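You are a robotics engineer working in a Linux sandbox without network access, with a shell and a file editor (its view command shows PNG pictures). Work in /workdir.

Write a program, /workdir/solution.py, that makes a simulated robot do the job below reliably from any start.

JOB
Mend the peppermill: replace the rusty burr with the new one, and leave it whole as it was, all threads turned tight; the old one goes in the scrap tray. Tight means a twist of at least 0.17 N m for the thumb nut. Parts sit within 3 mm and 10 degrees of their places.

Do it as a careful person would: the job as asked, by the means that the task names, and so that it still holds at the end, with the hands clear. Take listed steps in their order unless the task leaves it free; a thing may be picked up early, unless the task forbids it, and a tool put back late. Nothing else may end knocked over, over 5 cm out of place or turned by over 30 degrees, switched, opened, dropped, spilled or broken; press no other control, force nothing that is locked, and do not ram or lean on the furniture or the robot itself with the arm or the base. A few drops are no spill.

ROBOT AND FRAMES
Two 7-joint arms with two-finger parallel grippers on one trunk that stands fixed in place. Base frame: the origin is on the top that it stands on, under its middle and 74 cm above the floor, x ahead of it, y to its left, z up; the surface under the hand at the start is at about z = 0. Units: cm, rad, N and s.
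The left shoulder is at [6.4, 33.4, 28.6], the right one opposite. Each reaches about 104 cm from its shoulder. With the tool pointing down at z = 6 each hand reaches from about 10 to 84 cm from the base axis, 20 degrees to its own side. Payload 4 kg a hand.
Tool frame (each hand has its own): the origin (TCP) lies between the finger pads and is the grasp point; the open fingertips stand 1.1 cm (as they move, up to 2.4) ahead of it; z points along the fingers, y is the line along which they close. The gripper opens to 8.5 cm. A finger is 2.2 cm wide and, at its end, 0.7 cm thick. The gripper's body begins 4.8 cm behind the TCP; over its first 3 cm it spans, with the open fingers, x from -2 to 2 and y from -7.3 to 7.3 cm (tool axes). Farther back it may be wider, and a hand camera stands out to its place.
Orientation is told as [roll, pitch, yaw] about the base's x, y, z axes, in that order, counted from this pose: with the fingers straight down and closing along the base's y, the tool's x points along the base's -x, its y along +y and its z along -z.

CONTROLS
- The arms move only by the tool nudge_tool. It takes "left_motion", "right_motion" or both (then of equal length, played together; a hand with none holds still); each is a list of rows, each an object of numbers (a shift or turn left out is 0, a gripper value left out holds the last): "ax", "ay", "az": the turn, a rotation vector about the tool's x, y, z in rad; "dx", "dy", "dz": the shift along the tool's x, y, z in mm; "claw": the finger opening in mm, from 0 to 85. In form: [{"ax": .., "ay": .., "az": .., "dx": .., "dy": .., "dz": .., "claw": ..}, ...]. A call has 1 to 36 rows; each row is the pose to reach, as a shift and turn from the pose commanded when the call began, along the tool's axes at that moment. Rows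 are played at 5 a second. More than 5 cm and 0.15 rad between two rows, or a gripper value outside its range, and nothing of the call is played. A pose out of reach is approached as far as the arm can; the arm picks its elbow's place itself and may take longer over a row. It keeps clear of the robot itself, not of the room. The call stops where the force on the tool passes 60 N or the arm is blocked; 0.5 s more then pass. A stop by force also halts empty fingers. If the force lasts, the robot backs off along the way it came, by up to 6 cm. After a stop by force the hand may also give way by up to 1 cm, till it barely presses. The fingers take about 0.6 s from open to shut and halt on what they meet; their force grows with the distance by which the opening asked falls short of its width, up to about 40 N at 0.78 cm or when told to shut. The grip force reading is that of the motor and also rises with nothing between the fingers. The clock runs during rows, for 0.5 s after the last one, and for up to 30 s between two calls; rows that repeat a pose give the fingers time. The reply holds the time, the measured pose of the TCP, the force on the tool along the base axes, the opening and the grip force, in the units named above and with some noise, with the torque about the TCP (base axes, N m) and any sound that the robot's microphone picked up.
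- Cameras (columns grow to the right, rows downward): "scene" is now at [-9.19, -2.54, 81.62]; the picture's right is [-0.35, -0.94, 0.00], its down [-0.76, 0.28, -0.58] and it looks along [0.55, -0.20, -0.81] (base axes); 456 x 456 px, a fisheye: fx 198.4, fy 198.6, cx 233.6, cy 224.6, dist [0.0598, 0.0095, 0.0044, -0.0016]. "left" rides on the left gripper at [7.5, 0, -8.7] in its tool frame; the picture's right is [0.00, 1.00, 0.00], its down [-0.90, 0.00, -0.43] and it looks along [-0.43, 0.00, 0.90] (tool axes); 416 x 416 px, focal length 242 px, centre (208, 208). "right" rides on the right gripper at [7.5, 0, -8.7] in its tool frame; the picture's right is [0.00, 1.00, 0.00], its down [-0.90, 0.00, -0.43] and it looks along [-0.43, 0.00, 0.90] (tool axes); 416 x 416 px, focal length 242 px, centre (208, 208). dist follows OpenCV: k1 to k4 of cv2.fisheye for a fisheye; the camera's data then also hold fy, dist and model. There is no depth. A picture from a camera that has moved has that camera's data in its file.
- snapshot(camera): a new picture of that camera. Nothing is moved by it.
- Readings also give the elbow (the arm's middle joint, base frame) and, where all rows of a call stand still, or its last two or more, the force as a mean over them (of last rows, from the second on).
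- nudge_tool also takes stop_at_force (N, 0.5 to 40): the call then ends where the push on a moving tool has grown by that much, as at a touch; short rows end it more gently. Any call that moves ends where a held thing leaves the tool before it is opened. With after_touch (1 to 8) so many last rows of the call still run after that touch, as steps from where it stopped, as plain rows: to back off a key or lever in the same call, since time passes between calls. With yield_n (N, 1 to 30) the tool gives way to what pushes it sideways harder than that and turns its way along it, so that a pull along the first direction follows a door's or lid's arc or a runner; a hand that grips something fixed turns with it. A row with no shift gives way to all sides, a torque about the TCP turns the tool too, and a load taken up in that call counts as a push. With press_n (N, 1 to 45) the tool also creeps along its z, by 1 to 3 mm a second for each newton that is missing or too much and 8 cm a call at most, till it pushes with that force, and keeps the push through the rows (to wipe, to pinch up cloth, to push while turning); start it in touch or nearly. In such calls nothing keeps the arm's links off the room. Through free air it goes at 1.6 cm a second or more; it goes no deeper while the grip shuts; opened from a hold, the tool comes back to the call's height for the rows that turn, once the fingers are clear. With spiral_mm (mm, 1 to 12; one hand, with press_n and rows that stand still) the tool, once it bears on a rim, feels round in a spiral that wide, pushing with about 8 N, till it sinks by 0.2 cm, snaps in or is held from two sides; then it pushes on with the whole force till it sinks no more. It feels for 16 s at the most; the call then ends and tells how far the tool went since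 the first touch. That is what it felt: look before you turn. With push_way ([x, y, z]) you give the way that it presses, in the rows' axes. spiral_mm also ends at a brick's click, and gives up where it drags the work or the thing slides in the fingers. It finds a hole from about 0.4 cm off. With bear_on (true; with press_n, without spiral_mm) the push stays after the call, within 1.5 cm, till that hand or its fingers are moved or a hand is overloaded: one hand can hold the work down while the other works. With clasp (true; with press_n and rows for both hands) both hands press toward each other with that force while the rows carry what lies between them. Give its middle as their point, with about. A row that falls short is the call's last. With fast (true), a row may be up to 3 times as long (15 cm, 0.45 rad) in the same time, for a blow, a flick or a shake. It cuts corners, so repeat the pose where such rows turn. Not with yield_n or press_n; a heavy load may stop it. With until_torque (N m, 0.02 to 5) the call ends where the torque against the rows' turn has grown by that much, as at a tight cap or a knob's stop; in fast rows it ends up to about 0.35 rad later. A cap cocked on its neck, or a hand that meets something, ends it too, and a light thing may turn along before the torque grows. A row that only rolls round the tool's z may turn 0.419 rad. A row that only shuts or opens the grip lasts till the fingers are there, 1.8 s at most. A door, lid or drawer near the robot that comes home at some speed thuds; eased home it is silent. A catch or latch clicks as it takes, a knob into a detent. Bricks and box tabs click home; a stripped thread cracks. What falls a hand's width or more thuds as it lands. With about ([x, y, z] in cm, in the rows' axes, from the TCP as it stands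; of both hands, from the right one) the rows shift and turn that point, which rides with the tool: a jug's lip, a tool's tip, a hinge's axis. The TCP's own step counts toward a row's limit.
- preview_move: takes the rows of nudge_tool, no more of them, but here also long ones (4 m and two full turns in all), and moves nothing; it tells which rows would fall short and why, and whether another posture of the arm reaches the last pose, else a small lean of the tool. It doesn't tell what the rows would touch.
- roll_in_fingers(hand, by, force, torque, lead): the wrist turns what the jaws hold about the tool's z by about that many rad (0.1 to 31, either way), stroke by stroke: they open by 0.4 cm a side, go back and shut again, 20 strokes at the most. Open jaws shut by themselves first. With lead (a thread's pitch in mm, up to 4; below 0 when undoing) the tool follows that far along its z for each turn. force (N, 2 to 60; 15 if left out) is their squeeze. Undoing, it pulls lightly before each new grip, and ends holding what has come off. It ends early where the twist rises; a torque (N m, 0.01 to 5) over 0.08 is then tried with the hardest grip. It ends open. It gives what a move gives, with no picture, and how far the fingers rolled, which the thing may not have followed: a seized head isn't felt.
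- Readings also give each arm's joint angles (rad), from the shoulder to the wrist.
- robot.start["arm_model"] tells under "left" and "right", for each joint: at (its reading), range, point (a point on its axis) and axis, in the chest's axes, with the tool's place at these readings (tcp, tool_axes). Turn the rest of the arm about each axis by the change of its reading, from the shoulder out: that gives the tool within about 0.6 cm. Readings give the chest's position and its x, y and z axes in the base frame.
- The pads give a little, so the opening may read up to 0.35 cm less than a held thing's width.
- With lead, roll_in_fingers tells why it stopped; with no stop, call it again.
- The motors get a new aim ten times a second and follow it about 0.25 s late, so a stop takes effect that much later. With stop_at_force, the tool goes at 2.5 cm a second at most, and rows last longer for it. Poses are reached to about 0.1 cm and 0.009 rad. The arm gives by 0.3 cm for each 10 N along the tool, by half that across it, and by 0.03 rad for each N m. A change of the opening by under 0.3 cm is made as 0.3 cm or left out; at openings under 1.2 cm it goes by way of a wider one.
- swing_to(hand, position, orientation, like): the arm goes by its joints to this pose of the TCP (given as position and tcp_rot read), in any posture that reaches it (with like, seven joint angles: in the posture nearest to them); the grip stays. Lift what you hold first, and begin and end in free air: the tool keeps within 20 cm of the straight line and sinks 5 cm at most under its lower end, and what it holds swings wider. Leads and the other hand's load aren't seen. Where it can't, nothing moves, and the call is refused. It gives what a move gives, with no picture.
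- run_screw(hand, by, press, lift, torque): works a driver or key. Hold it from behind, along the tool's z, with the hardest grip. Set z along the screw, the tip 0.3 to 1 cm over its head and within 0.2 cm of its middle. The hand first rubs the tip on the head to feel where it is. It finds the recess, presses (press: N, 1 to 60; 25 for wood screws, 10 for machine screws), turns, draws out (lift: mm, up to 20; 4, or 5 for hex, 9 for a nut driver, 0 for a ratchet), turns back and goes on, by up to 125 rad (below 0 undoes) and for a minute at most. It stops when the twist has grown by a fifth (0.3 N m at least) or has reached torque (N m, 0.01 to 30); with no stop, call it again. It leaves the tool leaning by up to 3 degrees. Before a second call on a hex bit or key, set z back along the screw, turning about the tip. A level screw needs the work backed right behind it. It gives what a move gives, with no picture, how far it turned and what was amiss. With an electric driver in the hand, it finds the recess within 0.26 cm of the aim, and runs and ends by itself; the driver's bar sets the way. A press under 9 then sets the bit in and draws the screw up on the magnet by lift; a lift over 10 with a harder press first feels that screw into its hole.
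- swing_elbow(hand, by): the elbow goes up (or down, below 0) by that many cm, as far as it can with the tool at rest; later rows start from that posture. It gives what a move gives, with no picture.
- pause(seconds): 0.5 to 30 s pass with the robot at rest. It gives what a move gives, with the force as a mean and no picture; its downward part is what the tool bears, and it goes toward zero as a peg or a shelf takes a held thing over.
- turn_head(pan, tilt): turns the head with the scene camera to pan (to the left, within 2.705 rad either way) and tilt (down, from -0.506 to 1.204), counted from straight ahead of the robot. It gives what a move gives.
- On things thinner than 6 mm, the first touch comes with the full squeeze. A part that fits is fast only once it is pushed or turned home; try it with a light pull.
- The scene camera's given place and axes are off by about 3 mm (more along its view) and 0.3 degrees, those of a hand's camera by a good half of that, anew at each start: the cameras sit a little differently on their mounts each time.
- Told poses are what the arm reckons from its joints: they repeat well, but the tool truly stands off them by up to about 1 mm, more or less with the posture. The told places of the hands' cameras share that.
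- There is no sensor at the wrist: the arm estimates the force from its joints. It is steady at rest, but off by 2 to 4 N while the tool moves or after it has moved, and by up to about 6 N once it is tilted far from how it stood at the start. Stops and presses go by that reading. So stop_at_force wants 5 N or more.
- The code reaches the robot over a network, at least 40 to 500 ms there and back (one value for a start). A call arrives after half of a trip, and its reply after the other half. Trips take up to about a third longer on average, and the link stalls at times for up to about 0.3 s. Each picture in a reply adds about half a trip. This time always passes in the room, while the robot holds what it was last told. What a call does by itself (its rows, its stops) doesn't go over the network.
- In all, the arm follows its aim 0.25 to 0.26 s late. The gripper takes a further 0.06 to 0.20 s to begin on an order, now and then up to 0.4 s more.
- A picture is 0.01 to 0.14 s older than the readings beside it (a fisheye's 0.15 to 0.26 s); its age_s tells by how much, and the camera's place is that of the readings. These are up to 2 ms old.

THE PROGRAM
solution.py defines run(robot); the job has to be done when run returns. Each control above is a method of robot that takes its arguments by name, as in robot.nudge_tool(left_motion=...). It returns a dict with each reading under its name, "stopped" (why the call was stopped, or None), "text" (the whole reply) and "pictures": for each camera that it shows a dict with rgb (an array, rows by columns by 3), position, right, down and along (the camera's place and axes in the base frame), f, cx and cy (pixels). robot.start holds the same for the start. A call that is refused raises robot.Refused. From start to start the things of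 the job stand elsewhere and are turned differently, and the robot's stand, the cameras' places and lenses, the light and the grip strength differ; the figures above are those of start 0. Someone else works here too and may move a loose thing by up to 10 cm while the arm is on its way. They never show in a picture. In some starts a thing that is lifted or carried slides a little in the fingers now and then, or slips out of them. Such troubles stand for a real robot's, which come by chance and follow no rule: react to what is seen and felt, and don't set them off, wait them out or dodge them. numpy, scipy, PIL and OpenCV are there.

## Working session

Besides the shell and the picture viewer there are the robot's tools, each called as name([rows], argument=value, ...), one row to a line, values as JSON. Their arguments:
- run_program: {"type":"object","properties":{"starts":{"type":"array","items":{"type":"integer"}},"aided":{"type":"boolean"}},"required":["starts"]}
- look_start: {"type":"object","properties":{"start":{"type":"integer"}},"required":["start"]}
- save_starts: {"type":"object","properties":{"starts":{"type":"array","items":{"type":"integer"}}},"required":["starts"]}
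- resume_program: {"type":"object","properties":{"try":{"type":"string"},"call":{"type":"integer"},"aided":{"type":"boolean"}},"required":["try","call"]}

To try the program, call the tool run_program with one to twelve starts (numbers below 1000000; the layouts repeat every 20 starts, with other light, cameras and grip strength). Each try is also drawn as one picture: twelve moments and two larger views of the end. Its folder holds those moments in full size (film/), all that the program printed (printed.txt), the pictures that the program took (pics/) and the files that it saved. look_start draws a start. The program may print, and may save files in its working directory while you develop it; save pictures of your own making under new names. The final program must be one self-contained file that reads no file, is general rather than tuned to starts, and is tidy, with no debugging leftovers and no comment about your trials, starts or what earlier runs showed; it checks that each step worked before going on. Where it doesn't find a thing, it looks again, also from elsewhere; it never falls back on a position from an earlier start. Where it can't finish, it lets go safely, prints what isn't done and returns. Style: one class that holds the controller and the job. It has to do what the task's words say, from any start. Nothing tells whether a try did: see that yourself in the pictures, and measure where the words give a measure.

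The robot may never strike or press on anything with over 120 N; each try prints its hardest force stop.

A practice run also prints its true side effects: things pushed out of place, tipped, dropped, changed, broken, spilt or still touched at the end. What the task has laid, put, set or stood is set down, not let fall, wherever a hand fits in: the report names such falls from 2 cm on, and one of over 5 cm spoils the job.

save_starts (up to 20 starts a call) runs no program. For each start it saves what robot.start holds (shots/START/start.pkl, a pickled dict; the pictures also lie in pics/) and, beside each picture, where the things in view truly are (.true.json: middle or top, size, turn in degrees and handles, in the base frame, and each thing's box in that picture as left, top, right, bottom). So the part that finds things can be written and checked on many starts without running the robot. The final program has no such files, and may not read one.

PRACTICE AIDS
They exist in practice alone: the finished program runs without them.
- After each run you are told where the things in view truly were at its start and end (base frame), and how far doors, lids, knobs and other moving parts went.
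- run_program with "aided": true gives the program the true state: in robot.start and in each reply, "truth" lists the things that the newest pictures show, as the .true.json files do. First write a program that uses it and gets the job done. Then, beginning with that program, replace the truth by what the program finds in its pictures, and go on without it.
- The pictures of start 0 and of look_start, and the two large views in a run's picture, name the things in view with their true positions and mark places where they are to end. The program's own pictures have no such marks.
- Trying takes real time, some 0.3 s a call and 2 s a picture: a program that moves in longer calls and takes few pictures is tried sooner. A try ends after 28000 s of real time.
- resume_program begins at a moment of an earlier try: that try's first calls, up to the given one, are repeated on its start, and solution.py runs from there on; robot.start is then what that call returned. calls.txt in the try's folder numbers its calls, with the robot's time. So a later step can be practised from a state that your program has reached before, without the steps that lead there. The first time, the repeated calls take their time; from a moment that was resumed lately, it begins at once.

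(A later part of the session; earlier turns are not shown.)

run_program(starts=[1000,1001,1002,1003,1005,1007,1008,1010,1015,1017,1018,1019])

```text
start 1000: the program ran to its end; ended at 485 s after 306 calls; force stops 0; side effects: none; picture: runs/039_start1000/film.png
truly, at the start (base frame, cm): new burr middle [63.1, -22.2, 1.4], turned 57.0 degrees; mill barrel middle [50.0, -21.0, 12.0], turned 0.0 degrees; domed cover middle [50.0, -21.0, 16.9], turned 0.0 degrees; mill crank middle [53.7, -21.0, 20.4], turned 0.0 degrees; thumb nut middle [50.0, -21.0, 20.8], turned 0.0 degrees; mill scrap top [82.2, -15.2, 0.4], turned 19.0 degrees; leaflet middle [30.4, 6.5, 13.3], turned -8.0 degrees
truly, at the end (base frame, cm): mill barrel middle [50.0, -21.1, 12.0], turned -4.0 degrees; domed cover middle [50.0, -21.1, 16.9], turned 45.0 degrees; mill crank middle [53.8, -21.1, 20.1], turned -1.0 degrees; rusty burr middle [82.3, -14.7, 1.8], turned -67.0 degrees; mill scrap top [82.2, -15.2, 0.4], turned 19.0 degrees; white pizza box left front ear middle [24.6, 47.6, 0.2], turned to -0.0 degrees (shut 90.0, open 0.0); white pizza box left side middle [36.8, 47.6, 0.2], turned to 0.0 degrees (shut 90.0, open 0.0); white pizza box front wall middle [24.8, 36.0, 0.2], turned to -0.0 degrees (shut 90.0, open 0.0); white pizza box middle [36.8, 36.0, 0.2], turned -90.0 degrees; white pizza box wall top middle [22.0, 36.0, 0.2], turned to -0.0 degrees (shut 90.0, open 0.0); white pizza box inner wall middle [19.3, 36.0, 0.2], turned to 0.0 degrees (shut 90.0, open 0.0); white pizza box left back ear middle [48.9, 47.5, 0.2], turned to 0.0 degrees (shut 90.0, open 0.0)
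truly, parts that move: white pizza box right back ear turns from 90 (shut) to 0 (open) degrees: 0 at the start, 0 to 0 on the way, 0 at the end; white pizza box right side turns from 90 (shut) to 0 (open) degrees: 0 at the start, 0 to 0 on the way, 0 at the end; white pizza box right lid wing turns from 90 (shut) to 0 (open) degrees: 0 at the start, 0 to 0 on the way, 0 at the end; white pizza box back wall turns from 90 (shut) to 0 (open) degrees: -0 at the start, -0 to -0 on the way, -0 at the end; white pizza box lid turns from 90 (shut) to 0 (open) degrees: 0 at the start, 0 to 0 on the way, 0 at the end; white pizza box right front ear turns from 90 (shut) to 0 (open) degrees: -0 at the start, -0 to -0 on the way, -0 at the end; white pizza box left back ear turns from 90 (shut) to 0 (open) degrees: 0 at the start, 0 to 0 on the way, 0 at the end; white pizza box left lid wing turns from 90 (shut) to 0 (open) degrees: 0 at the start, 0 to 0 on the way, 0 at the end
Stopped: row 1 steps farther than a row can; nothing moved.
Not done: nut to the mill

start 1001: the program ran to its end; ended at 785 s after 343 calls; force stops 0; side effects: none; picture: runs/039_start1001/film.png
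truly, at the start (base frame, cm): new burr middle [45.1, 45.2, 1.4], turned -71.0 degrees; mill barrel middle [55.0, 36.0, 12.0], turned -180.0 degrees; domed cover middle [55.0, 36.0, 16.9], turned -180.0 degrees; mill crank middle [51.3, 36.0, 20.4], turned -180.0 degrees; mill scrap top [32.2, 34.6, 0.4], turned -34.0 degrees; leaflet middle [29.0, 10.9, 13.3], turned 0.0 degrees; white pizza box right lid wing middle [44.2, -10.4, 0.2], turned to 0.0 degrees (shut 90.0, open 0.0); scrap tray middle [32.2, 34.6, 1.1], turned -34.0 degrees; white pizza box right back ear middle [56.2, -9.4, 0.2], turned to 0.0 degrees (shut 90.0, open 0.0); pepper mill base middle [55.0, 36.0, 10.3], turned -180.0 degrees
truly, at the end (base frame, cm): mill barrel middle [55.1, 36.2, 12.0], turned 142.0 degrees; domed cover middle [55.1, 36.2, 16.9], turned -180.0 degrees; mill crank middle [51.4, 36.2, 20.3], turned 178.0 degrees; thumb nut middle [55.1, 36.1, 20.8], turned -148.0 degrees; rusty burr middle [32.0, 34.8, 1.8], turned -135.0 degrees; mill scrap top [32.2, 34.6, 0.4], turned -34.0 degrees; scrap tray middle [32.2, 34.6, 1.1], turned -34.0 degrees
truly, parts that move: white pizza box right lid wing turns from 90 (shut) to 0 (open) degrees: 0 at the start, 0 to 0 on the way, 0 at the end; white pizza box right back ear turns from 90 (shut) to 0 (open) degrees: 0 at the start, 0 to 0 on the way, 0 at the end; white pizza box lid turns from 90 (shut) to 0 (open) degrees: 0 at the start, 0 to 0 on the way, 0 at the end; white pizza box back wall turns from 90 (shut) to 0 (open) degrees: -0 at the start, -0 to -0 on the way, -0 at the end; white pizza box lid flap turns from 90 (shut) to 0 (open) degrees: 0 at the start, 0 to 0 on the way, 0 at the end; white pizza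 box left lid wing turns from 90 (shut) to 0 (open) degrees: 0 at the start, 0 to 0 on the way, 0 at the end; white pizza box left back ear turns from 90 (shut) to 0 (open) degrees: 0 at the start, 0 to 0 on the way, 0 at the end; white pizza box right side turns from 90 (shut) to 0 (open) degrees: 0 at the start, 0 to 0 on the way, 0 at the end
The mill has its new burr and is tight again; the rusty burr is in the scrap tray.

start 1002: the program ran to its end; ended at 611 s after 332 calls; force stops 0; side effects: none; picture: runs/039_start1002/film.png
truly, at the start (base frame, cm): new burr middle [50.2, 50.7, 1.4], turned 23.0 degrees; mill barrel middle [55.0, 36.0, 12.0], turned -180.0 degrees; domed cover middle [55.0, 36.0, 16.9], turned -180.0 degrees; mill crank middle [51.3, 36.0, 20.4], turned -180.0 degrees; thumb nut middle [55.0, 36.0, 20.8], turned -180.0 degrees; mill scrap top [38.0, 41.3, 0.4], turned -53.0 degrees; leaflet middle [29.0, 10.9, 13.3], turned 0.0 degrees; white pizza box right lid wing middle [44.2, -10.4, 0.2], turned to 0.0 degrees (shut 90.0, open 0.0); white pizza box right back ear middle [56.2, -9.4, 0.2], turned to 0.0 degrees (shut 90.0, open 0.0)
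truly, at the end (base frame, cm): mill barrel middle [54.9, 35.9, 12.0], turned -180.0 degrees; domed cover middle [54.8, 35.9, 16.9], turned 180.0 degrees; mill crank middle [51.2, 36.0, 20.3], turned 178.0 degrees; thumb nut middle [54.8, 35.9, 20.8], turned 93.0 degrees; rusty burr middle [37.8, 41.4, 1.8], turned -112.0 degrees; mill scrap top [38.1, 41.3, 0.4], turned -53.0 degrees; scrap tray middle [38.1, 41.3, 1.1], turned -53.0 degrees
truly, parts that move: white pizza box right lid wing turns from 90 (shut) to 0 (open) degrees: 0 at the start, 0 to 0 on the way, 0 at the end; white pizza box right back ear turns from 90 (shut) to 0 (open) degrees: 0 at the start, 0 to 0 on the way, 0 at the end; white pizza box lid turns from 90 (shut) to 0 (open) degrees: 0 at the start, 0 to 0 on the way, 0 at the end; white pizza box back wall turns from 90 (shut) to 0 (open) degrees: -0 at the start, -0 to -0 on the way, -0 at the end; white pizza box lid flap turns from 90 (shut) to 0 (open) degrees: 0 at the start, 0 to 0 on the way, 0 at the end; white pizza box left lid wing turns from 90 (shut) to 0 (open) degrees: 0 at the start, 0 to 0 on the way, 0 at the end; white pizza box left back ear turns from 90 (shut) to 0 (open) degrees: 0 at the start, 0 to 0 on the way, 0 at the end; white pizza box right side turns from 90 (shut) to 0 (open) degrees: 0 at the start, 0 to 0 on the way, 0 at the end
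The mill has its new burr and is tight again; the rusty burr is in the scrap tray.

start 1003: the program ran to its end; ended at 651 s after 316 calls; force stops 0; side effects: none; picture: runs/039_start1003/film.png
truly, at the start (base frame, cm): new burr middle [23.4, 41.1, 1.4], turned -25.0 degrees; mill barrel middle [55.0, 36.0, 12.0], turned -180.0 degrees; domed cover middle [55.0, 36.0, 16.9], turned -180.0 degrees; mill crank middle [51.3, 36.0, 20.4], turned -180.0 degrees; thumb nut middle [55.0, 36.0, 20.8], turned -180.0 degrees; mill scrap top [37.0, 35.8, 0.4], turned -58.0 degrees; leaflet middle [29.0, 10.9, 13.3], turned 0.0 degrees
truly, at the end (base frame, cm): mill barrel middle [55.0, 36.2, 12.0], turned 180.0 degrees; domed cover middle [55.0, 36.2, 16.9], turned 179.0 degrees; mill crank middle [51.3, 36.3, 20.3], turned 178.0 degrees; thumb nut middle [55.0, 36.2, 20.8], turned -132.0 degrees; rusty burr middle [36.6, 36.0, 1.8], turned 158.0 degrees; mill scrap top [37.0, 35.8, 0.4], turned -58.0 degrees; scrap tray middle [37.0, 35.8, 1.1], turned -58.0 degrees
truly, parts that move: white pizza box right lid wing turns from 90 (shut) to 0 (open) degrees: 0 at the start, 0 to 0 on the way, 0 at the end; white pizza box lid turns from 90 (shut) to 0 (open) degrees: 0 at the start, 0 to 0 on the way, 0 at the end; white pizza box lid flap turns from 90 (shut) to 0 (open) degrees: 0 at the start, 0 to 0 on the way, 0 at the end; white pizza box right back ear turns from 90 (shut) to 0 (open) degrees: 0 at the start, 0 to 0 on the way, 0 at the end; white pizza box back wall turns from 90 (shut) to 0 (open) degrees: -0 at the start, -0 to -0 on the way, -0 at the end; white pizza box left lid wing turns from 90 (shut) to 0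 (open) degrees: 0 at the start, 0 to 0 on the way, 0 at the end; white pizza box left back ear turns from 90 (shut) to 0 (open) degrees: 0 at the start, 0 to 0 on the way, 0 at the end; white pizza box left side turns from 90 (shut) to 0 (open) degrees: 0 at the start, 0 to 0 on the way, 0 at the end
The mill has its new burr and is tight again; the rusty burr is in the scrap tray.

start 1005: the program ran to its end; ended at 489 s after 292 calls; force stops 0; side effects: none; picture: runs/039_start1005/film.png
truly, at the start (base frame, cm): new burr middle [68.6, -7.9, 1.4], turned -82.0 degrees; mill barrel middle [55.0, -16.0, 12.0], turned 0.0 degrees; domed cover middle [55.0, -16.0, 16.9], turned 0.0 degrees; mill crank middle [58.7, -16.0, 20.4], turned 0.0 degrees; thumb nut middle [55.0, -16.0, 20.8], turned 0.0 degrees; mill scrap top [89.1, -12.9, 0.4], turned -29.0 degrees; leaflet middle [32.9, 5.7, 13.3], turned 6.0 degrees; pepper mill base middle [55.0, -16.0, 10.3], turned 0.0 degrees
truly, at the end (base frame, cm): mill barrel middle [55.2, -16.1, 12.0], turned -1.0 degrees; domed cover middle [55.1, -16.1, 16.9], turned -1.0 degrees; mill crank middle [59.0, -16.1, 20.1], turned 0.0 degrees; mill scrap top [89.2, -12.9, 0.4], turned -29.0 degrees; white pizza box left front ear middle [29.6, 52.5, 0.2], turned to -0.0 degrees (shut 90.0, open 0.0); white pizza box front wall middle [29.8, 41.0, 0.2], turned to -0.0 degrees (shut 90.0, open 0.0); white pizza box wall top middle [27.0, 41.0, 0.2], turned to -0.0 degrees (shut 90.0, open 0.0); white pizza box inner wall middle [24.3, 41.0, 0.2], turned to 0.0 degrees (shut 90.0, open 0.0); white pizza box left side middle [41.8, 52.6, 0.2], turned to 0.0 degrees (shut 90.0, open 0.0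); white pizza box middle [41.8, 41.0, 0.2], turned -90.0 degrees; white pizza box right front ear middle [29.6, 29.4, 0.2], turned to -0.0 degrees (shut 90.0, open 0.0)
truly, parts that move: white pizza box right side turns from 90 (shut) to 0 (open) degrees: 0 at the start, 0 to 0 on the way, 0 at the end; white pizza box right back ear turns from 90 (shut) to 0 (open) degrees: 0 at the start, 0 to 0 on the way, 0 at the end; white pizza box right front ear turns from 90 (shut) to 0 (open) degrees: -0 at the start, -0 to -0 on the way, -0 at the end; white pizza box back wall turns from 90 (shut) to 0 (open) degrees: -0 at the start, -0 to -0 on the way, -0 at the end; white pizza box right lid wing turns from 90 (shut) to 0 (open) degrees: 0 at the start, 0 to 0 on the way, 0 at the end; white pizza box lid turns from 90 (shut) to 0 (open) degrees: 0 at the start, 0 to 0 on the way, 0 at the end; white pizza box left back ear turns from 90 (shut) to 0 (open) degrees: 0 at the start, 0 to 0 on the way, 0 at the end; white pizza box front wall turns from 90 (shut) to 0 (open) degrees: -0 at the start, -0 to -0 on the way, -0 at the end
Stopped: row 1 steps farther than a row can; nothing moved.
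Not done: nut to the mill

start 1007: the program ran to its end; ended at 524 s after 281 calls; force stops 0; side effects: none; picture: runs/039_start1007/film.png
truly, at the start (base frame, cm): new burr middle [12.7, -7.5, 1.4], turned 166.0 degrees; mill barrel middle [14.0, 5.0, 12.0], turned -90.0 degrees; domed cover middle [14.0, 5.0, 16.9], turned -90.0 degrees; mill crank middle [14.0, 1.3, 20.4], turned -90.0 degrees; thumb nut middle [14.0, 5.0, 20.8], turned -90.0 degrees; mill scrap top [5.6, -18.4, 0.4], turned 85.0 degrees; leaflet middle [35.6, 31.0, 13.3], turned -101.0 degrees; leaflet middle [39.1, -21.0, 13.3], turned 90.0 degrees; pepper mill base middle [14.0, 5.0, 10.3], turned -90.0 degrees
truly, at the end (base frame, cm): new burr middle [14.1, 5.0, 10.1], turned -137.0 degrees; mill barrel middle [14.1, 5.0, 12.0], turned -90.0 degrees; domed cover middle [14.0, 5.0, 16.9], turned -84.0 degrees; mill crank middle [14.1, 1.2, 20.1], turned -90.0 degrees; thumb nut middle [14.1, 5.0, 21.4], turned 130.0 degrees; rusty burr middle [5.8, -18.7, 1.8], turned -133.0 degrees; mill scrap top [5.5, -18.4, 0.4], turned 85.0 degrees; leaflet middle [35.6, 31.0, 13.3], turned -101.0 degrees; leaflet middle [39.1, -21.0, 13.3], turned 90.0 degrees
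truly, parts that move: white pizza box right side turns from 90 (shut) to 0 (open) degrees: 0 at the start, 0 to 0 on the way, 0 at the end; white pizza box right front ear turns from 90 (shut) to 0 (open) degrees: -0 at the start, -0 to -0 on the way, -0 at the end; white pizza box right back ear turns from 90 (shut) to 0 (open) degrees: 0 at the start, 0 to 0 on the way, 0 at the end; white pizza box front wall turns from 90 (shut) to 0 (open) degrees: -0 at the start, -0 to -0 on the way, -0 at the end; white pizza box wall top turns from 90 (shut) to 0 (open) degrees: -0 at the start, -0 to -0 on the way, -0 at the end; white pizza box inner wall turns from 90 (shut) to 0 (open) degrees: 0 at the start, 0 to 0 on the way, 0 at the end; white pizza box right lid wing turns from 90 (shut) to 0 (open) degrees: 0 at the start, 0 to 0 on the way, 0 at the end
Stopped: row 1 steps farther than a row can; nothing moved.
Not done: nut to the mill

start 1008: the program ran to its end; ended at 456 s after 283 calls; force stops 0; side effects: none; picture: runs/039_start1008/film.png
truly, at the start (base frame, cm): new burr middle [71.0, -25.4, 1.4], turned -71.0 degrees; mill barrel middle [55.0, -16.0, 12.0], turned 0.0 degrees; domed cover middle [55.0, -16.0, 16.9], turned 0.0 degrees; mill crank middle [58.7, -16.0, 20.4], turned 0.0 degrees; thumb nut middle [55.0, -16.0, 20.8], turned 0.0 degrees; mill scrap top [85.5, -20.5, 0.4], turned 35.0 degrees; leaflet middle [35.4, 10.4, 13.3], turned -1.0 degrees; pepper mill base middle [55.0, -16.0, 10.3], turned 0.0 degrees
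truly, at the end (base frame, cm): mill barrel middle [55.1, -16.0, 12.0], turned 0.0 degrees; domed cover middle [55.0, -15.9, 16.9], turned -1.0 degrees; mill crank middle [58.8, -16.0, 20.1], turned -1.0 degrees; white pizza box left front ear middle [29.6, 52.6, 0.2], turned to -0.0 degrees (shut 90.0, open 0.0); white pizza box front wall middle [29.8, 41.0, 0.2], turned to -0.0 degrees (shut 90.0, open 0.0); white pizza box wall top middle [27.0, 41.0, 0.2], turned to -0.0 degrees (shut 90.0, open 0.0); white pizza box inner wall middle [24.3, 41.0, 0.2], turned to 0.0 degrees (shut 90.0, open 0.0); white pizza box left side middle [41.8, 52.6, 0.2], turned to 0.0 degrees (shut 90.0, open 0.0); white pizza box middle [41.8, 41.0, 0.2], turned -90.0 degrees; white pizza box right front ear middle [29.6, 29.4, 0.2], turned to -0.0 degrees (shut 90.0, open 0.0)
truly, parts that move: white pizza box right back ear turns from 90 (shut) to 0 (open) degrees: 0 at the start, 0 to 0 on the way, 0 at the end; white pizza box right side turns from 90 (shut) to 0 (open) degrees: 0 at the start, 0 to 0 on the way, 0 at the end; white pizza box right front ear turns from 90 (shut) to 0 (open) degrees: -0 at the start, -0 to -0 on the way, -0 at the end; white pizza box right lid wing turns from 90 (shut) to 0 (open) degrees: 0 at the start, 0 to 0 on the way, 0 at the end; white pizza box back wall turns from 90 (shut) to 0 (open) degrees: -0 at the start, -0 to -0 on the way, -0 at the end; white pizza box lid turns from 90 (shut) to 0 (open) degrees: 0 at the start, 0 to 0 on the way, 0 at the end; white pizza box left back ear turns from 90 (shut) to 0 (open) degrees: 0 at the start, 0 to 0 on the way, 0 at the end; white pizza box front wall turns from 90 (shut) to 0 (open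) degrees: -0 at the start, -0 to -0 on the way, -0 at the end
Stopped: row 1 steps farther than a row can; nothing moved.
Not done: nut to the mill

start 1010: the program ran to its end; ended at 603 s after 336 calls; force stops 0; side effects: none; picture: runs/039_start1010/film.png
truly, at the start (base frame, cm): new burr middle [33.9, 32.2, 1.4], turned 92.0 degrees; mill barrel middle [55.0, 36.0, 12.0], turned -180.0 degrees; domed cover middle [55.0, 36.0, 16.9], turned -180.0 degrees; mill crank middle [51.3, 36.0, 20.4], turned -180.0 degrees; thumb nut middle [55.0, 36.0, 20.8], turned -180.0 degrees; mill scrap top [36.0, 43.0, 0.4], turned -111.0 degrees; leaflet middle [29.0, 10.9, 13.3], turned 0.0 degrees; white pizza box right lid wing middle [44.2, -10.4, 0.2], turned to 0.0 degrees (shut 90.0, open 0.0); white pizza box right back ear middle [56.2, -9.4, 0.2], turned to 0.0 degrees (shut 90.0, open 0.0); scrap tray middle [36.0, 43.0, 1.1], turned -111.0 degrees; white pizza box lid middle [44.6, -21.0, 0.2], turned to 0.0 degrees (shut 90.0, open 0.0); leaflet middle [79.4, 7.1, 13.3], turned 178.0 degrees
truly, at the end (base frame, cm): mill barrel middle [55.1, 36.0, 12.0], turned 174.0 degrees; domed cover middle [55.1, 36.0, 16.9], turned 180.0 degrees; mill crank middle [51.3, 36.1, 20.3], turned 179.0 degrees; thumb nut middle [55.0, 36.0, 20.8], turned 144.0 degrees; mill scrap top [36.0, 43.0, 0.4], turned -111.0 degrees; scrap tray middle [36.0, 43.0, 1.1], turned -111.0 degrees
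truly, parts that move: white pizza box right lid wing turns from 90 (shut) to 0 (open) degrees: 0 at the start, 0 to 0 on the way, 0 at the end; white pizza box right back ear turns from 90 (shut) to 0 (open) degrees: 0 at the start, 0 to 0 on the way, 0 at the end; white pizza box lid turns from 90 (shut) to 0 (open) degrees: 0 at the start, 0 to 0 on the way, 0 at the end; white pizza box back wall turns from 90 (shut) to 0 (open) degrees: -0 at the start, -0 to -0 on the way, -0 at the end; white pizza box lid flap turns from 90 (shut) to 0 (open) degrees: 0 at the start, 0 to 0 on the way, 0 at the end; white pizza box left lid wing turns from 90 (shut) to 0 (open) degrees: 0 at the start, 0 to 0 on the way, 0 at the end; white pizza box right side turns from 90 (shut) to 0 (open) degrees: 0 at the start, 0 to 0 on the way, 0 at the end; white pizza box left back ear turns from 90 (shut) to 0 (open) degrees: 0 at the start, 0 to 0 on the way, 0 at the end
The mill has its new burr and is tight again; the rusty burr is in the scrap tray.

start 1015: the program ran to its end; ended at 622 s after 332 calls; force stops 0; side effects: none; picture: runs/039_start1015/film.png
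truly, at the start (base frame, cm): new burr middle [42.3, 48.8, 1.4], turned 146.0 degrees; mill barrel middle [55.0, 36.0, 12.0], turned -180.0 degrees; domed cover middle [55.0, 36.0, 16.9], turned -180.0 degrees; mill crank middle [51.3, 36.0, 20.4], turned -180.0 degrees; thumb nut middle [55.0, 36.0, 20.8], turned -180.0 degrees; mill scrap top [23.8, 40.4, 0.4], turned 107.0 degrees; leaflet middle [29.0, 10.9, 13.3], turned 0.0 degrees; pepper mill base middle [55.0, 36.0, 10.3], turned -180.0 degrees; scrap tray middle [23.8, 40.4, 1.1], turned 107.0 degrees
truly, at the end (base frame, cm): mill barrel middle [55.0, 36.0, 12.0], turned 180.0 degrees; domed cover middle [55.0, 36.1, 16.9], turned 176.0 degrees; mill crank middle [51.3, 36.1, 20.3], turned 178.0 degrees; thumb nut middle [55.0, 36.0, 20.8], turned -175.0 degrees; rusty burr middle [23.6, 40.3, 1.8], turned 135.0 degrees; mill scrap top [23.8, 40.4, 0.4], turned 107.0 degrees; scrap tray middle [23.8, 40.4, 1.1], turned 107.0 degrees
truly, parts that move: white pizza box right lid wing turns from 90 (shut) to 0 (open) degrees: 0 at the start, 0 to 0 on the way, 0 at the end; white pizza box lid turns from 90 (shut) to 0 (open) degrees: 0 at the start, 0 to 0 on the way, 0 at the end; white pizza box right back ear turns from 90 (shut) to 0 (open) degrees: 0 at the start, 0 to 0 on the way, 0 at the end; white pizza box lid flap turns from 90 (shut) to 0 (open) degrees: 0 at the start, 0 to 0 on the way, 0 at the end; white pizza box back wall turns from 90 (shut) to 0 (open) degrees: -0 at the start, -0 to -0 on the way, -0 at the end; white pizza box left lid wing turns from 90 (shut) to 0 (open) degrees: 0 at the start, 0 to 0 on the way, 0 at the end; white pizza box left back ear turns from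 90 (shut) to 0 (open) degrees: 0 at the start, 0 to 0 on the way, 0 at the end; white pizza box left side turns from 90 (shut) to 0 (open) degrees: 0 at the start, 0 to 0 on the way, 0 at the end
The mill has its new burr and is tight again; the rusty burr is in the scrap tray.

start 1017: the program ran to its end; ended at 580 s after 322 calls; force stops 0; side effects: none; picture: runs/039_start1017/film.png
truly, at the start (base frame, cm): new burr middle [2.8, 10.2, 1.4], turned -61.0 degrees; mill barrel middle [14.0, 5.0, 12.0], turned -90.0 degrees; domed cover middle [14.0, 5.0, 16.9], turned -90.0 degrees; mill crank middle [14.0, 1.3, 20.4], turned -90.0 degrees; thumb nut middle [14.0, 5.0, 20.8], turned -90.0 degrees; mill scrap top [10.4, -13.0, 0.4], turned -175.0 degrees; leaflet middle [39.1, -21.0, 13.3], turned 90.0 degrees; leaflet middle [41.2, 36.4, 13.3], turned -94.0 degrees; white pizza box right lid wing middle [60.4, -5.8, 0.2], turned to 0.0 degrees (shut 90.0, open 0.0); white pizza box right back ear middle [59.5, 6.1, 0.2], turned to 0.0 degrees (shut 90.0, open 0.0); meat pide middle [57.5, -30.5, 2.1], turned 92.0 degrees
truly, at the end (base frame, cm): new burr middle [13.9, 5.0, 10.1], turned -114.0 degrees; mill barrel middle [13.9, 5.0, 12.0], turned -91.0 degrees; domed cover middle [13.9, 5.1, 16.9], turned -89.0 degrees; mill crank middle [13.9, 1.4, 20.3], turned -91.0 degrees; thumb nut middle [13.9, 5.0, 20.8], turned -171.0 degrees; rusty burr middle [9.8, -13.5, 1.8], turned -128.0 degrees; mill scrap top [10.4, -13.0, 0.4], turned -175.0 degrees; leaflet middle [41.2, 36.4, 13.3], turned -94.0 degrees; leaflet middle [39.1, -21.0, 13.3], turned 90.0 degrees
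truly, parts that move: white pizza box right lid wing turns from 90 (shut) to 0 (open) degrees: 0 at the start, 0 to 0 on the way, 0 at the end; white pizza box right back ear turns from 90 (shut) to 0 (open) degrees: 0 at the start, 0 to 0 on the way, 0 at the end; white pizza box right front ear turns from 90 (shut) to 0 (open) degrees: -0 at the start, -0 to -0 on the way, -0 at the end; white pizza box right side turns from 90 (shut) to 0 (open) degrees: 0 at the start, 0 to 0 on the way, 0 at the end; white pizza box front wall turns from 90 (shut) to 0 (open) degrees: -0 at the start, -0 to -0 on the way, -0 at the end; white pizza box wall top turns from 90 (shut) to 0 (open) degrees: -0 at the start, -0 to -0 on the way, -0 at the end; white pizza box inner wall turns from 90 (shut) to 0 (open) degrees: 0 at the start, 0 to 0 on the way, 0 at the end; white pizza box lid flap turns from 90 (shut) to 0 (open) degrees: 0 at the start, 0 to 0 on the way, 0 at the end
The mill has its new burr and is tight again; the rusty burr is in the scrap tray.

start 1018: the program ran to its end; ended at 661 s after 407 calls; force stops 0; side effects: none; picture: runs/039_start1018/film.png
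truly, at the start (base frame, cm): new burr middle [2.5, -21.7, 1.4], turned -130.0 degrees; mill barrel middle [14.0, 5.0, 12.0], turned -90.0 degrees; domed cover middle [14.0, 5.0, 16.9], turned -90.0 degrees; mill crank middle [14.0, 1.3, 20.4], turned -90.0 degrees; thumb nut middle [14.0, 5.0, 20.8], turned -90.0 degrees; mill scrap top [19.8, -9.6, 0.4], turned -50.0 degrees; leaflet middle [37.2, 25.5, 13.3], turned -74.0 degrees; leaflet middle [39.1, -21.0, 13.3], turned 90.0 degrees; pepper mill base middle [14.0, 5.0, 10.3], turned -90.0 degrees; scrap tray middle [19.8, -9.6, 1.1], turned -50.0 degrees
truly, at the end (base frame, cm): mill barrel middle [14.0, 5.1, 12.0], turned -92.0 degrees; domed cover middle [14.0, 5.0, 16.9], turned -90.0 degrees; mill crank middle [13.9, 1.3, 20.3], turned -92.0 degrees; thumb nut middle [14.0, 5.0, 20.8], turned -83.0 degrees; rusty burr middle [20.7, -9.5, 1.8], turned -180.0 degrees; mill scrap top [19.8, -9.6, 0.4], turned -50.0 degrees; leaflet middle [37.2, 25.5, 13.3], turned -74.0 degrees; leaflet middle [39.1, -21.0, 13.3], turned 90.0 degrees
truly, parts that move: white pizza box right back ear turns from 90 (shut) to 0 (open) degrees: 0 at the start, 0 to 0 on the way, 0 at the end; white pizza box front wall turns from 90 (shut) to 0 (open) degrees: -0 at the start, -0 to -0 on the way, -0 at the end; white pizza box wall top turns from 90 (shut) to 0 (open) degrees: -0 at the start, -0 to -0 on the way, -0 at the end; white pizza box inner wall turns from 90 (shut) to 0 (open) degrees: 0 at the start, 0 to 0 on the way, 0 at the end; white pizza box right front ear turns from 90 (shut) to 0 (open) degrees: -0 at the start, -0 to -0 on the way, -0 at the end; white pizza box right side turns from 90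 (shut) to 0 (open) degrees: 0 at the start, 0 to 0 on the way, 0 at the end; white pizza box right lid wing turns from 90 (shut) to 0 (open) degrees: 0 at the start, 0 to 0 on the way, 0 at the end
The mill has its new burr and is tight again; the rusty burr is in the scrap tray.

start 1019: the program ran to its end; ended at 643 s after 328 calls; force stops 0; side effects: none; picture: runs/039_start1019/film.png
truly, at the start (base frame, cm): new burr middle [71.8, -34.9, 1.4], turned -27.0 degrees; mill barrel middle [55.0, -16.0, 12.0], turned 0.0 degrees; domed cover middle [55.0, -16.0, 16.9], turned 0.0 degrees; mill crank middle [58.7, -16.0, 20.4], turned 0.0 degrees; thumb nut middle [55.0, -16.0, 20.8], turned 0.0 degrees; mill scrap top [74.1, -22.7, 0.4], turned -84.0 degrees; leaflet middle [32.8, 6.9, 13.3], turned -2.0 degrees; pepper mill base middle [55.0, -16.0, 10.3], turned 0.0 degrees
truly, at the end (base frame, cm): mill barrel middle [55.1, -16.0, 12.0], turned 0.0 degrees; domed cover middle [55.0, -15.9, 16.9], turned 0.0 degrees; mill crank middle [58.7, -16.1, 20.3], turned -2.0 degrees; rusty burr middle [74.2, -22.7, 1.8], turned -180.0 degrees; mill scrap top [74.2, -22.7, 0.4], turned -84.0 degrees; white pizza box left front ear middle [29.6, 52.5, 0.2], turned to -0.0 degrees (shut 90.0, open 0.0); white pizza box front wall middle [29.8, 41.0, 0.2], turned to -0.0 degrees (shut 90.0, open 0.0); white pizza box wall top middle [27.0, 41.0, 0.2], turned to -0.0 degrees (shut 90.0, open 0.0); white pizza box inner wall middle [24.3, 41.0, 0.2], turned to 0.0 degrees (shut 90.0, open 0.0); white pizza box left side middle [41.8, 52.6, 0.2], turned to 0.0 degrees (shut 90.0, open 0.0); white pizza box middle [41.8, 41.0, 0.2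], turned -90.0 degrees; white pizza box right front ear middle [29.6, 29.4, 0.2], turned to -0.0 degrees (shut 90.0, open 0.0)
truly, parts that move: white pizza box right back ear turns from 90 (shut) to 0 (open) degrees: 0 at the start, 0 to 0 on the way, 0 at the end; white pizza box right side turns from 90 (shut) to 0 (open) degrees: 0 at the start, 0 to 0 on the way, 0 at the end; white pizza box right front ear turns from 90 (shut) to 0 (open) degrees: -0 at the start, -0 to -0 on the way, -0 at the end; white pizza box right lid wing turns from 90 (shut) to 0 (open) degrees: 0 at the start, 0 to 0 on the way, 0 at the end; white pizza box back wall turns from 90 (shut) to 0 (open) degrees: -0 at the start, -0 to -0 on the way, -0 at the end; white pizza box lid turns from 90 (shut) to 0 (open) degrees: 0 at the start, 0 to 0 on the way, 0 at the end; white pizza box front wall turns from 90 (shut) to 0 (open) degrees: -0 at the start, -0 to -0 on the way, -0 at the end; white pizza box left back ear turns from 90 (shut) to 0 (open) degrees: 0 at the start, 0 to 0 on the way, 0 at the end
The mill has its new burr and is tight again; the rusty burr is in the scrap tray.
```

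```bash
cd /workdir && ls && tail -15 runs/039_start1007/calls.txt | cut -c1-400 && grep -n "def roll" -A32 core.py
```

```text
ba.py
build.sh
c1.py
c2.py
core.py
core_v1.py
core_v2.py
dev.py
dl.sh
ds.py
e1.py
e2.py
e3.py
e4.py
e5.py
e6.py
e7.py
e8.py
e9.py
ed.py
ev.sh
ex1.py
ex2.py
ex3.py
ex4.py
ex5.py
final.py
final_v1.py
k0.py
k1.py
kin.py
lg.sh
lib.py
lk.py
mont.py
o1.txt
o2.py
o2.txt
off.py
ov.py
p1.py
p10.py
p11.py
p12.py
p13.py
p2.py
p3.py
p4.py
p5.py
p6.py
p7.py
p8.py
p9.py
pics
q1.py
q2.py
q3.py
q4.py
q5.py
q6.py
q7.py
q8.py
rp.py
runs
shots
sim.py
sim2.py
solution.py
start0
t1.py
t2.py
t3.py
t4.py
t5.py
t6.py
t7.py
v
vis.py
266 499.5 s nudge_tool
267 500.0 s preview_move
268 502.2 s nudge_tool
269 503.6 s nudge_tool
270 504.0 s snapshot
271 505.5 s nudge_tool
272 507.4 s nudge_tool
273 511.4 s nudge_tool
274 513.2 s nudge_tool
275 514.3 s nudge_tool
276 516.2 s nudge_tool
277 518.1 s nudge_tool
278 518.5 s preview_move
279 519.6 s nudge_tool
280 523.6 s nudge_tool
1198:    def roll(self, to, **options):
1199-        """Rolls the upright hand to a yaw, on the mill's axis and as high as the thumb nut is on its thread."""
1200-        nut, (place, frame) = PARTS['nut'], self.aim[self.hand]
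1201-        height = nut['seat'] + nut['grip'] + PITCH * (THREAD - self.engaged) / math.tau
1202-        end = np.array([*self.things['mill'][:2], height, to, 0])
1203-        change = np.append(10 * (end[:3] - place) @ frame, self.pose(self.hand)[3] - to)
1204-        rows = [dict(zip(('dx', 'dy', 'dz', 'az'), map(float, row)))
1205-                for row in np.linspace(np.zeros(4), change, 2 + int(abs(change[3]) / 0.4))[1:]]
1206-        reply = self.call('nudge_tool', **{self.hand + '_motion': rows}, **options)
1207-        self.aim[self.hand], self.yaw[self.hand] = (end[:3], self.axes(end)), to
1208-        if reply['stopped'] or options:
1209-            self.resync(self.hand)
1210-
1211-    def regrip(self, twist, grip):
1212-        """Grips the thumb nut anew, with the wrist twisted so far from its middle; tells whether the fingers met it."""
1213-        width = PARTS['nut']['width']
1214-        self.set_claw(self.hand, width + 1.1)
1215-        self.roll(self.bearing(self.hand, self.pose(self.hand)) + math.pi + twist)
1216-        return self.set_claw(self.hand, grip) > (grip + width) / 2 - 0.05
1217-
1218-    def feel_axis(self, way):
1219-        """Grips the thumb nut from two sides; that draws the hand onto its axis, so that turning drags nothing."""
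1220-        for twist in (way * math.pi / 4, -way * math.pi / 4):
1221-            if self.regrip(twist, 0):
1222-                place, frame = self.measured(self.hand)
1223-                across = np.array([*frame[:2, 1], 0, 0])
1224-                self.note('mill', self.things['mill'] + across * (across[:2] @ (place[:2] - self.things['mill'][:2])))
1225-
1226-    def stroke(self, way, length, grip):
1227-        """Turns the thumb nut with a fresh grip: off if way is 1, on if it is -1. Tells whether the fingers met it."""
1228-        length = min(length, STROKE)
1229-        if not self.regrip(-way * length / 2, grip):
1230-            return False
```

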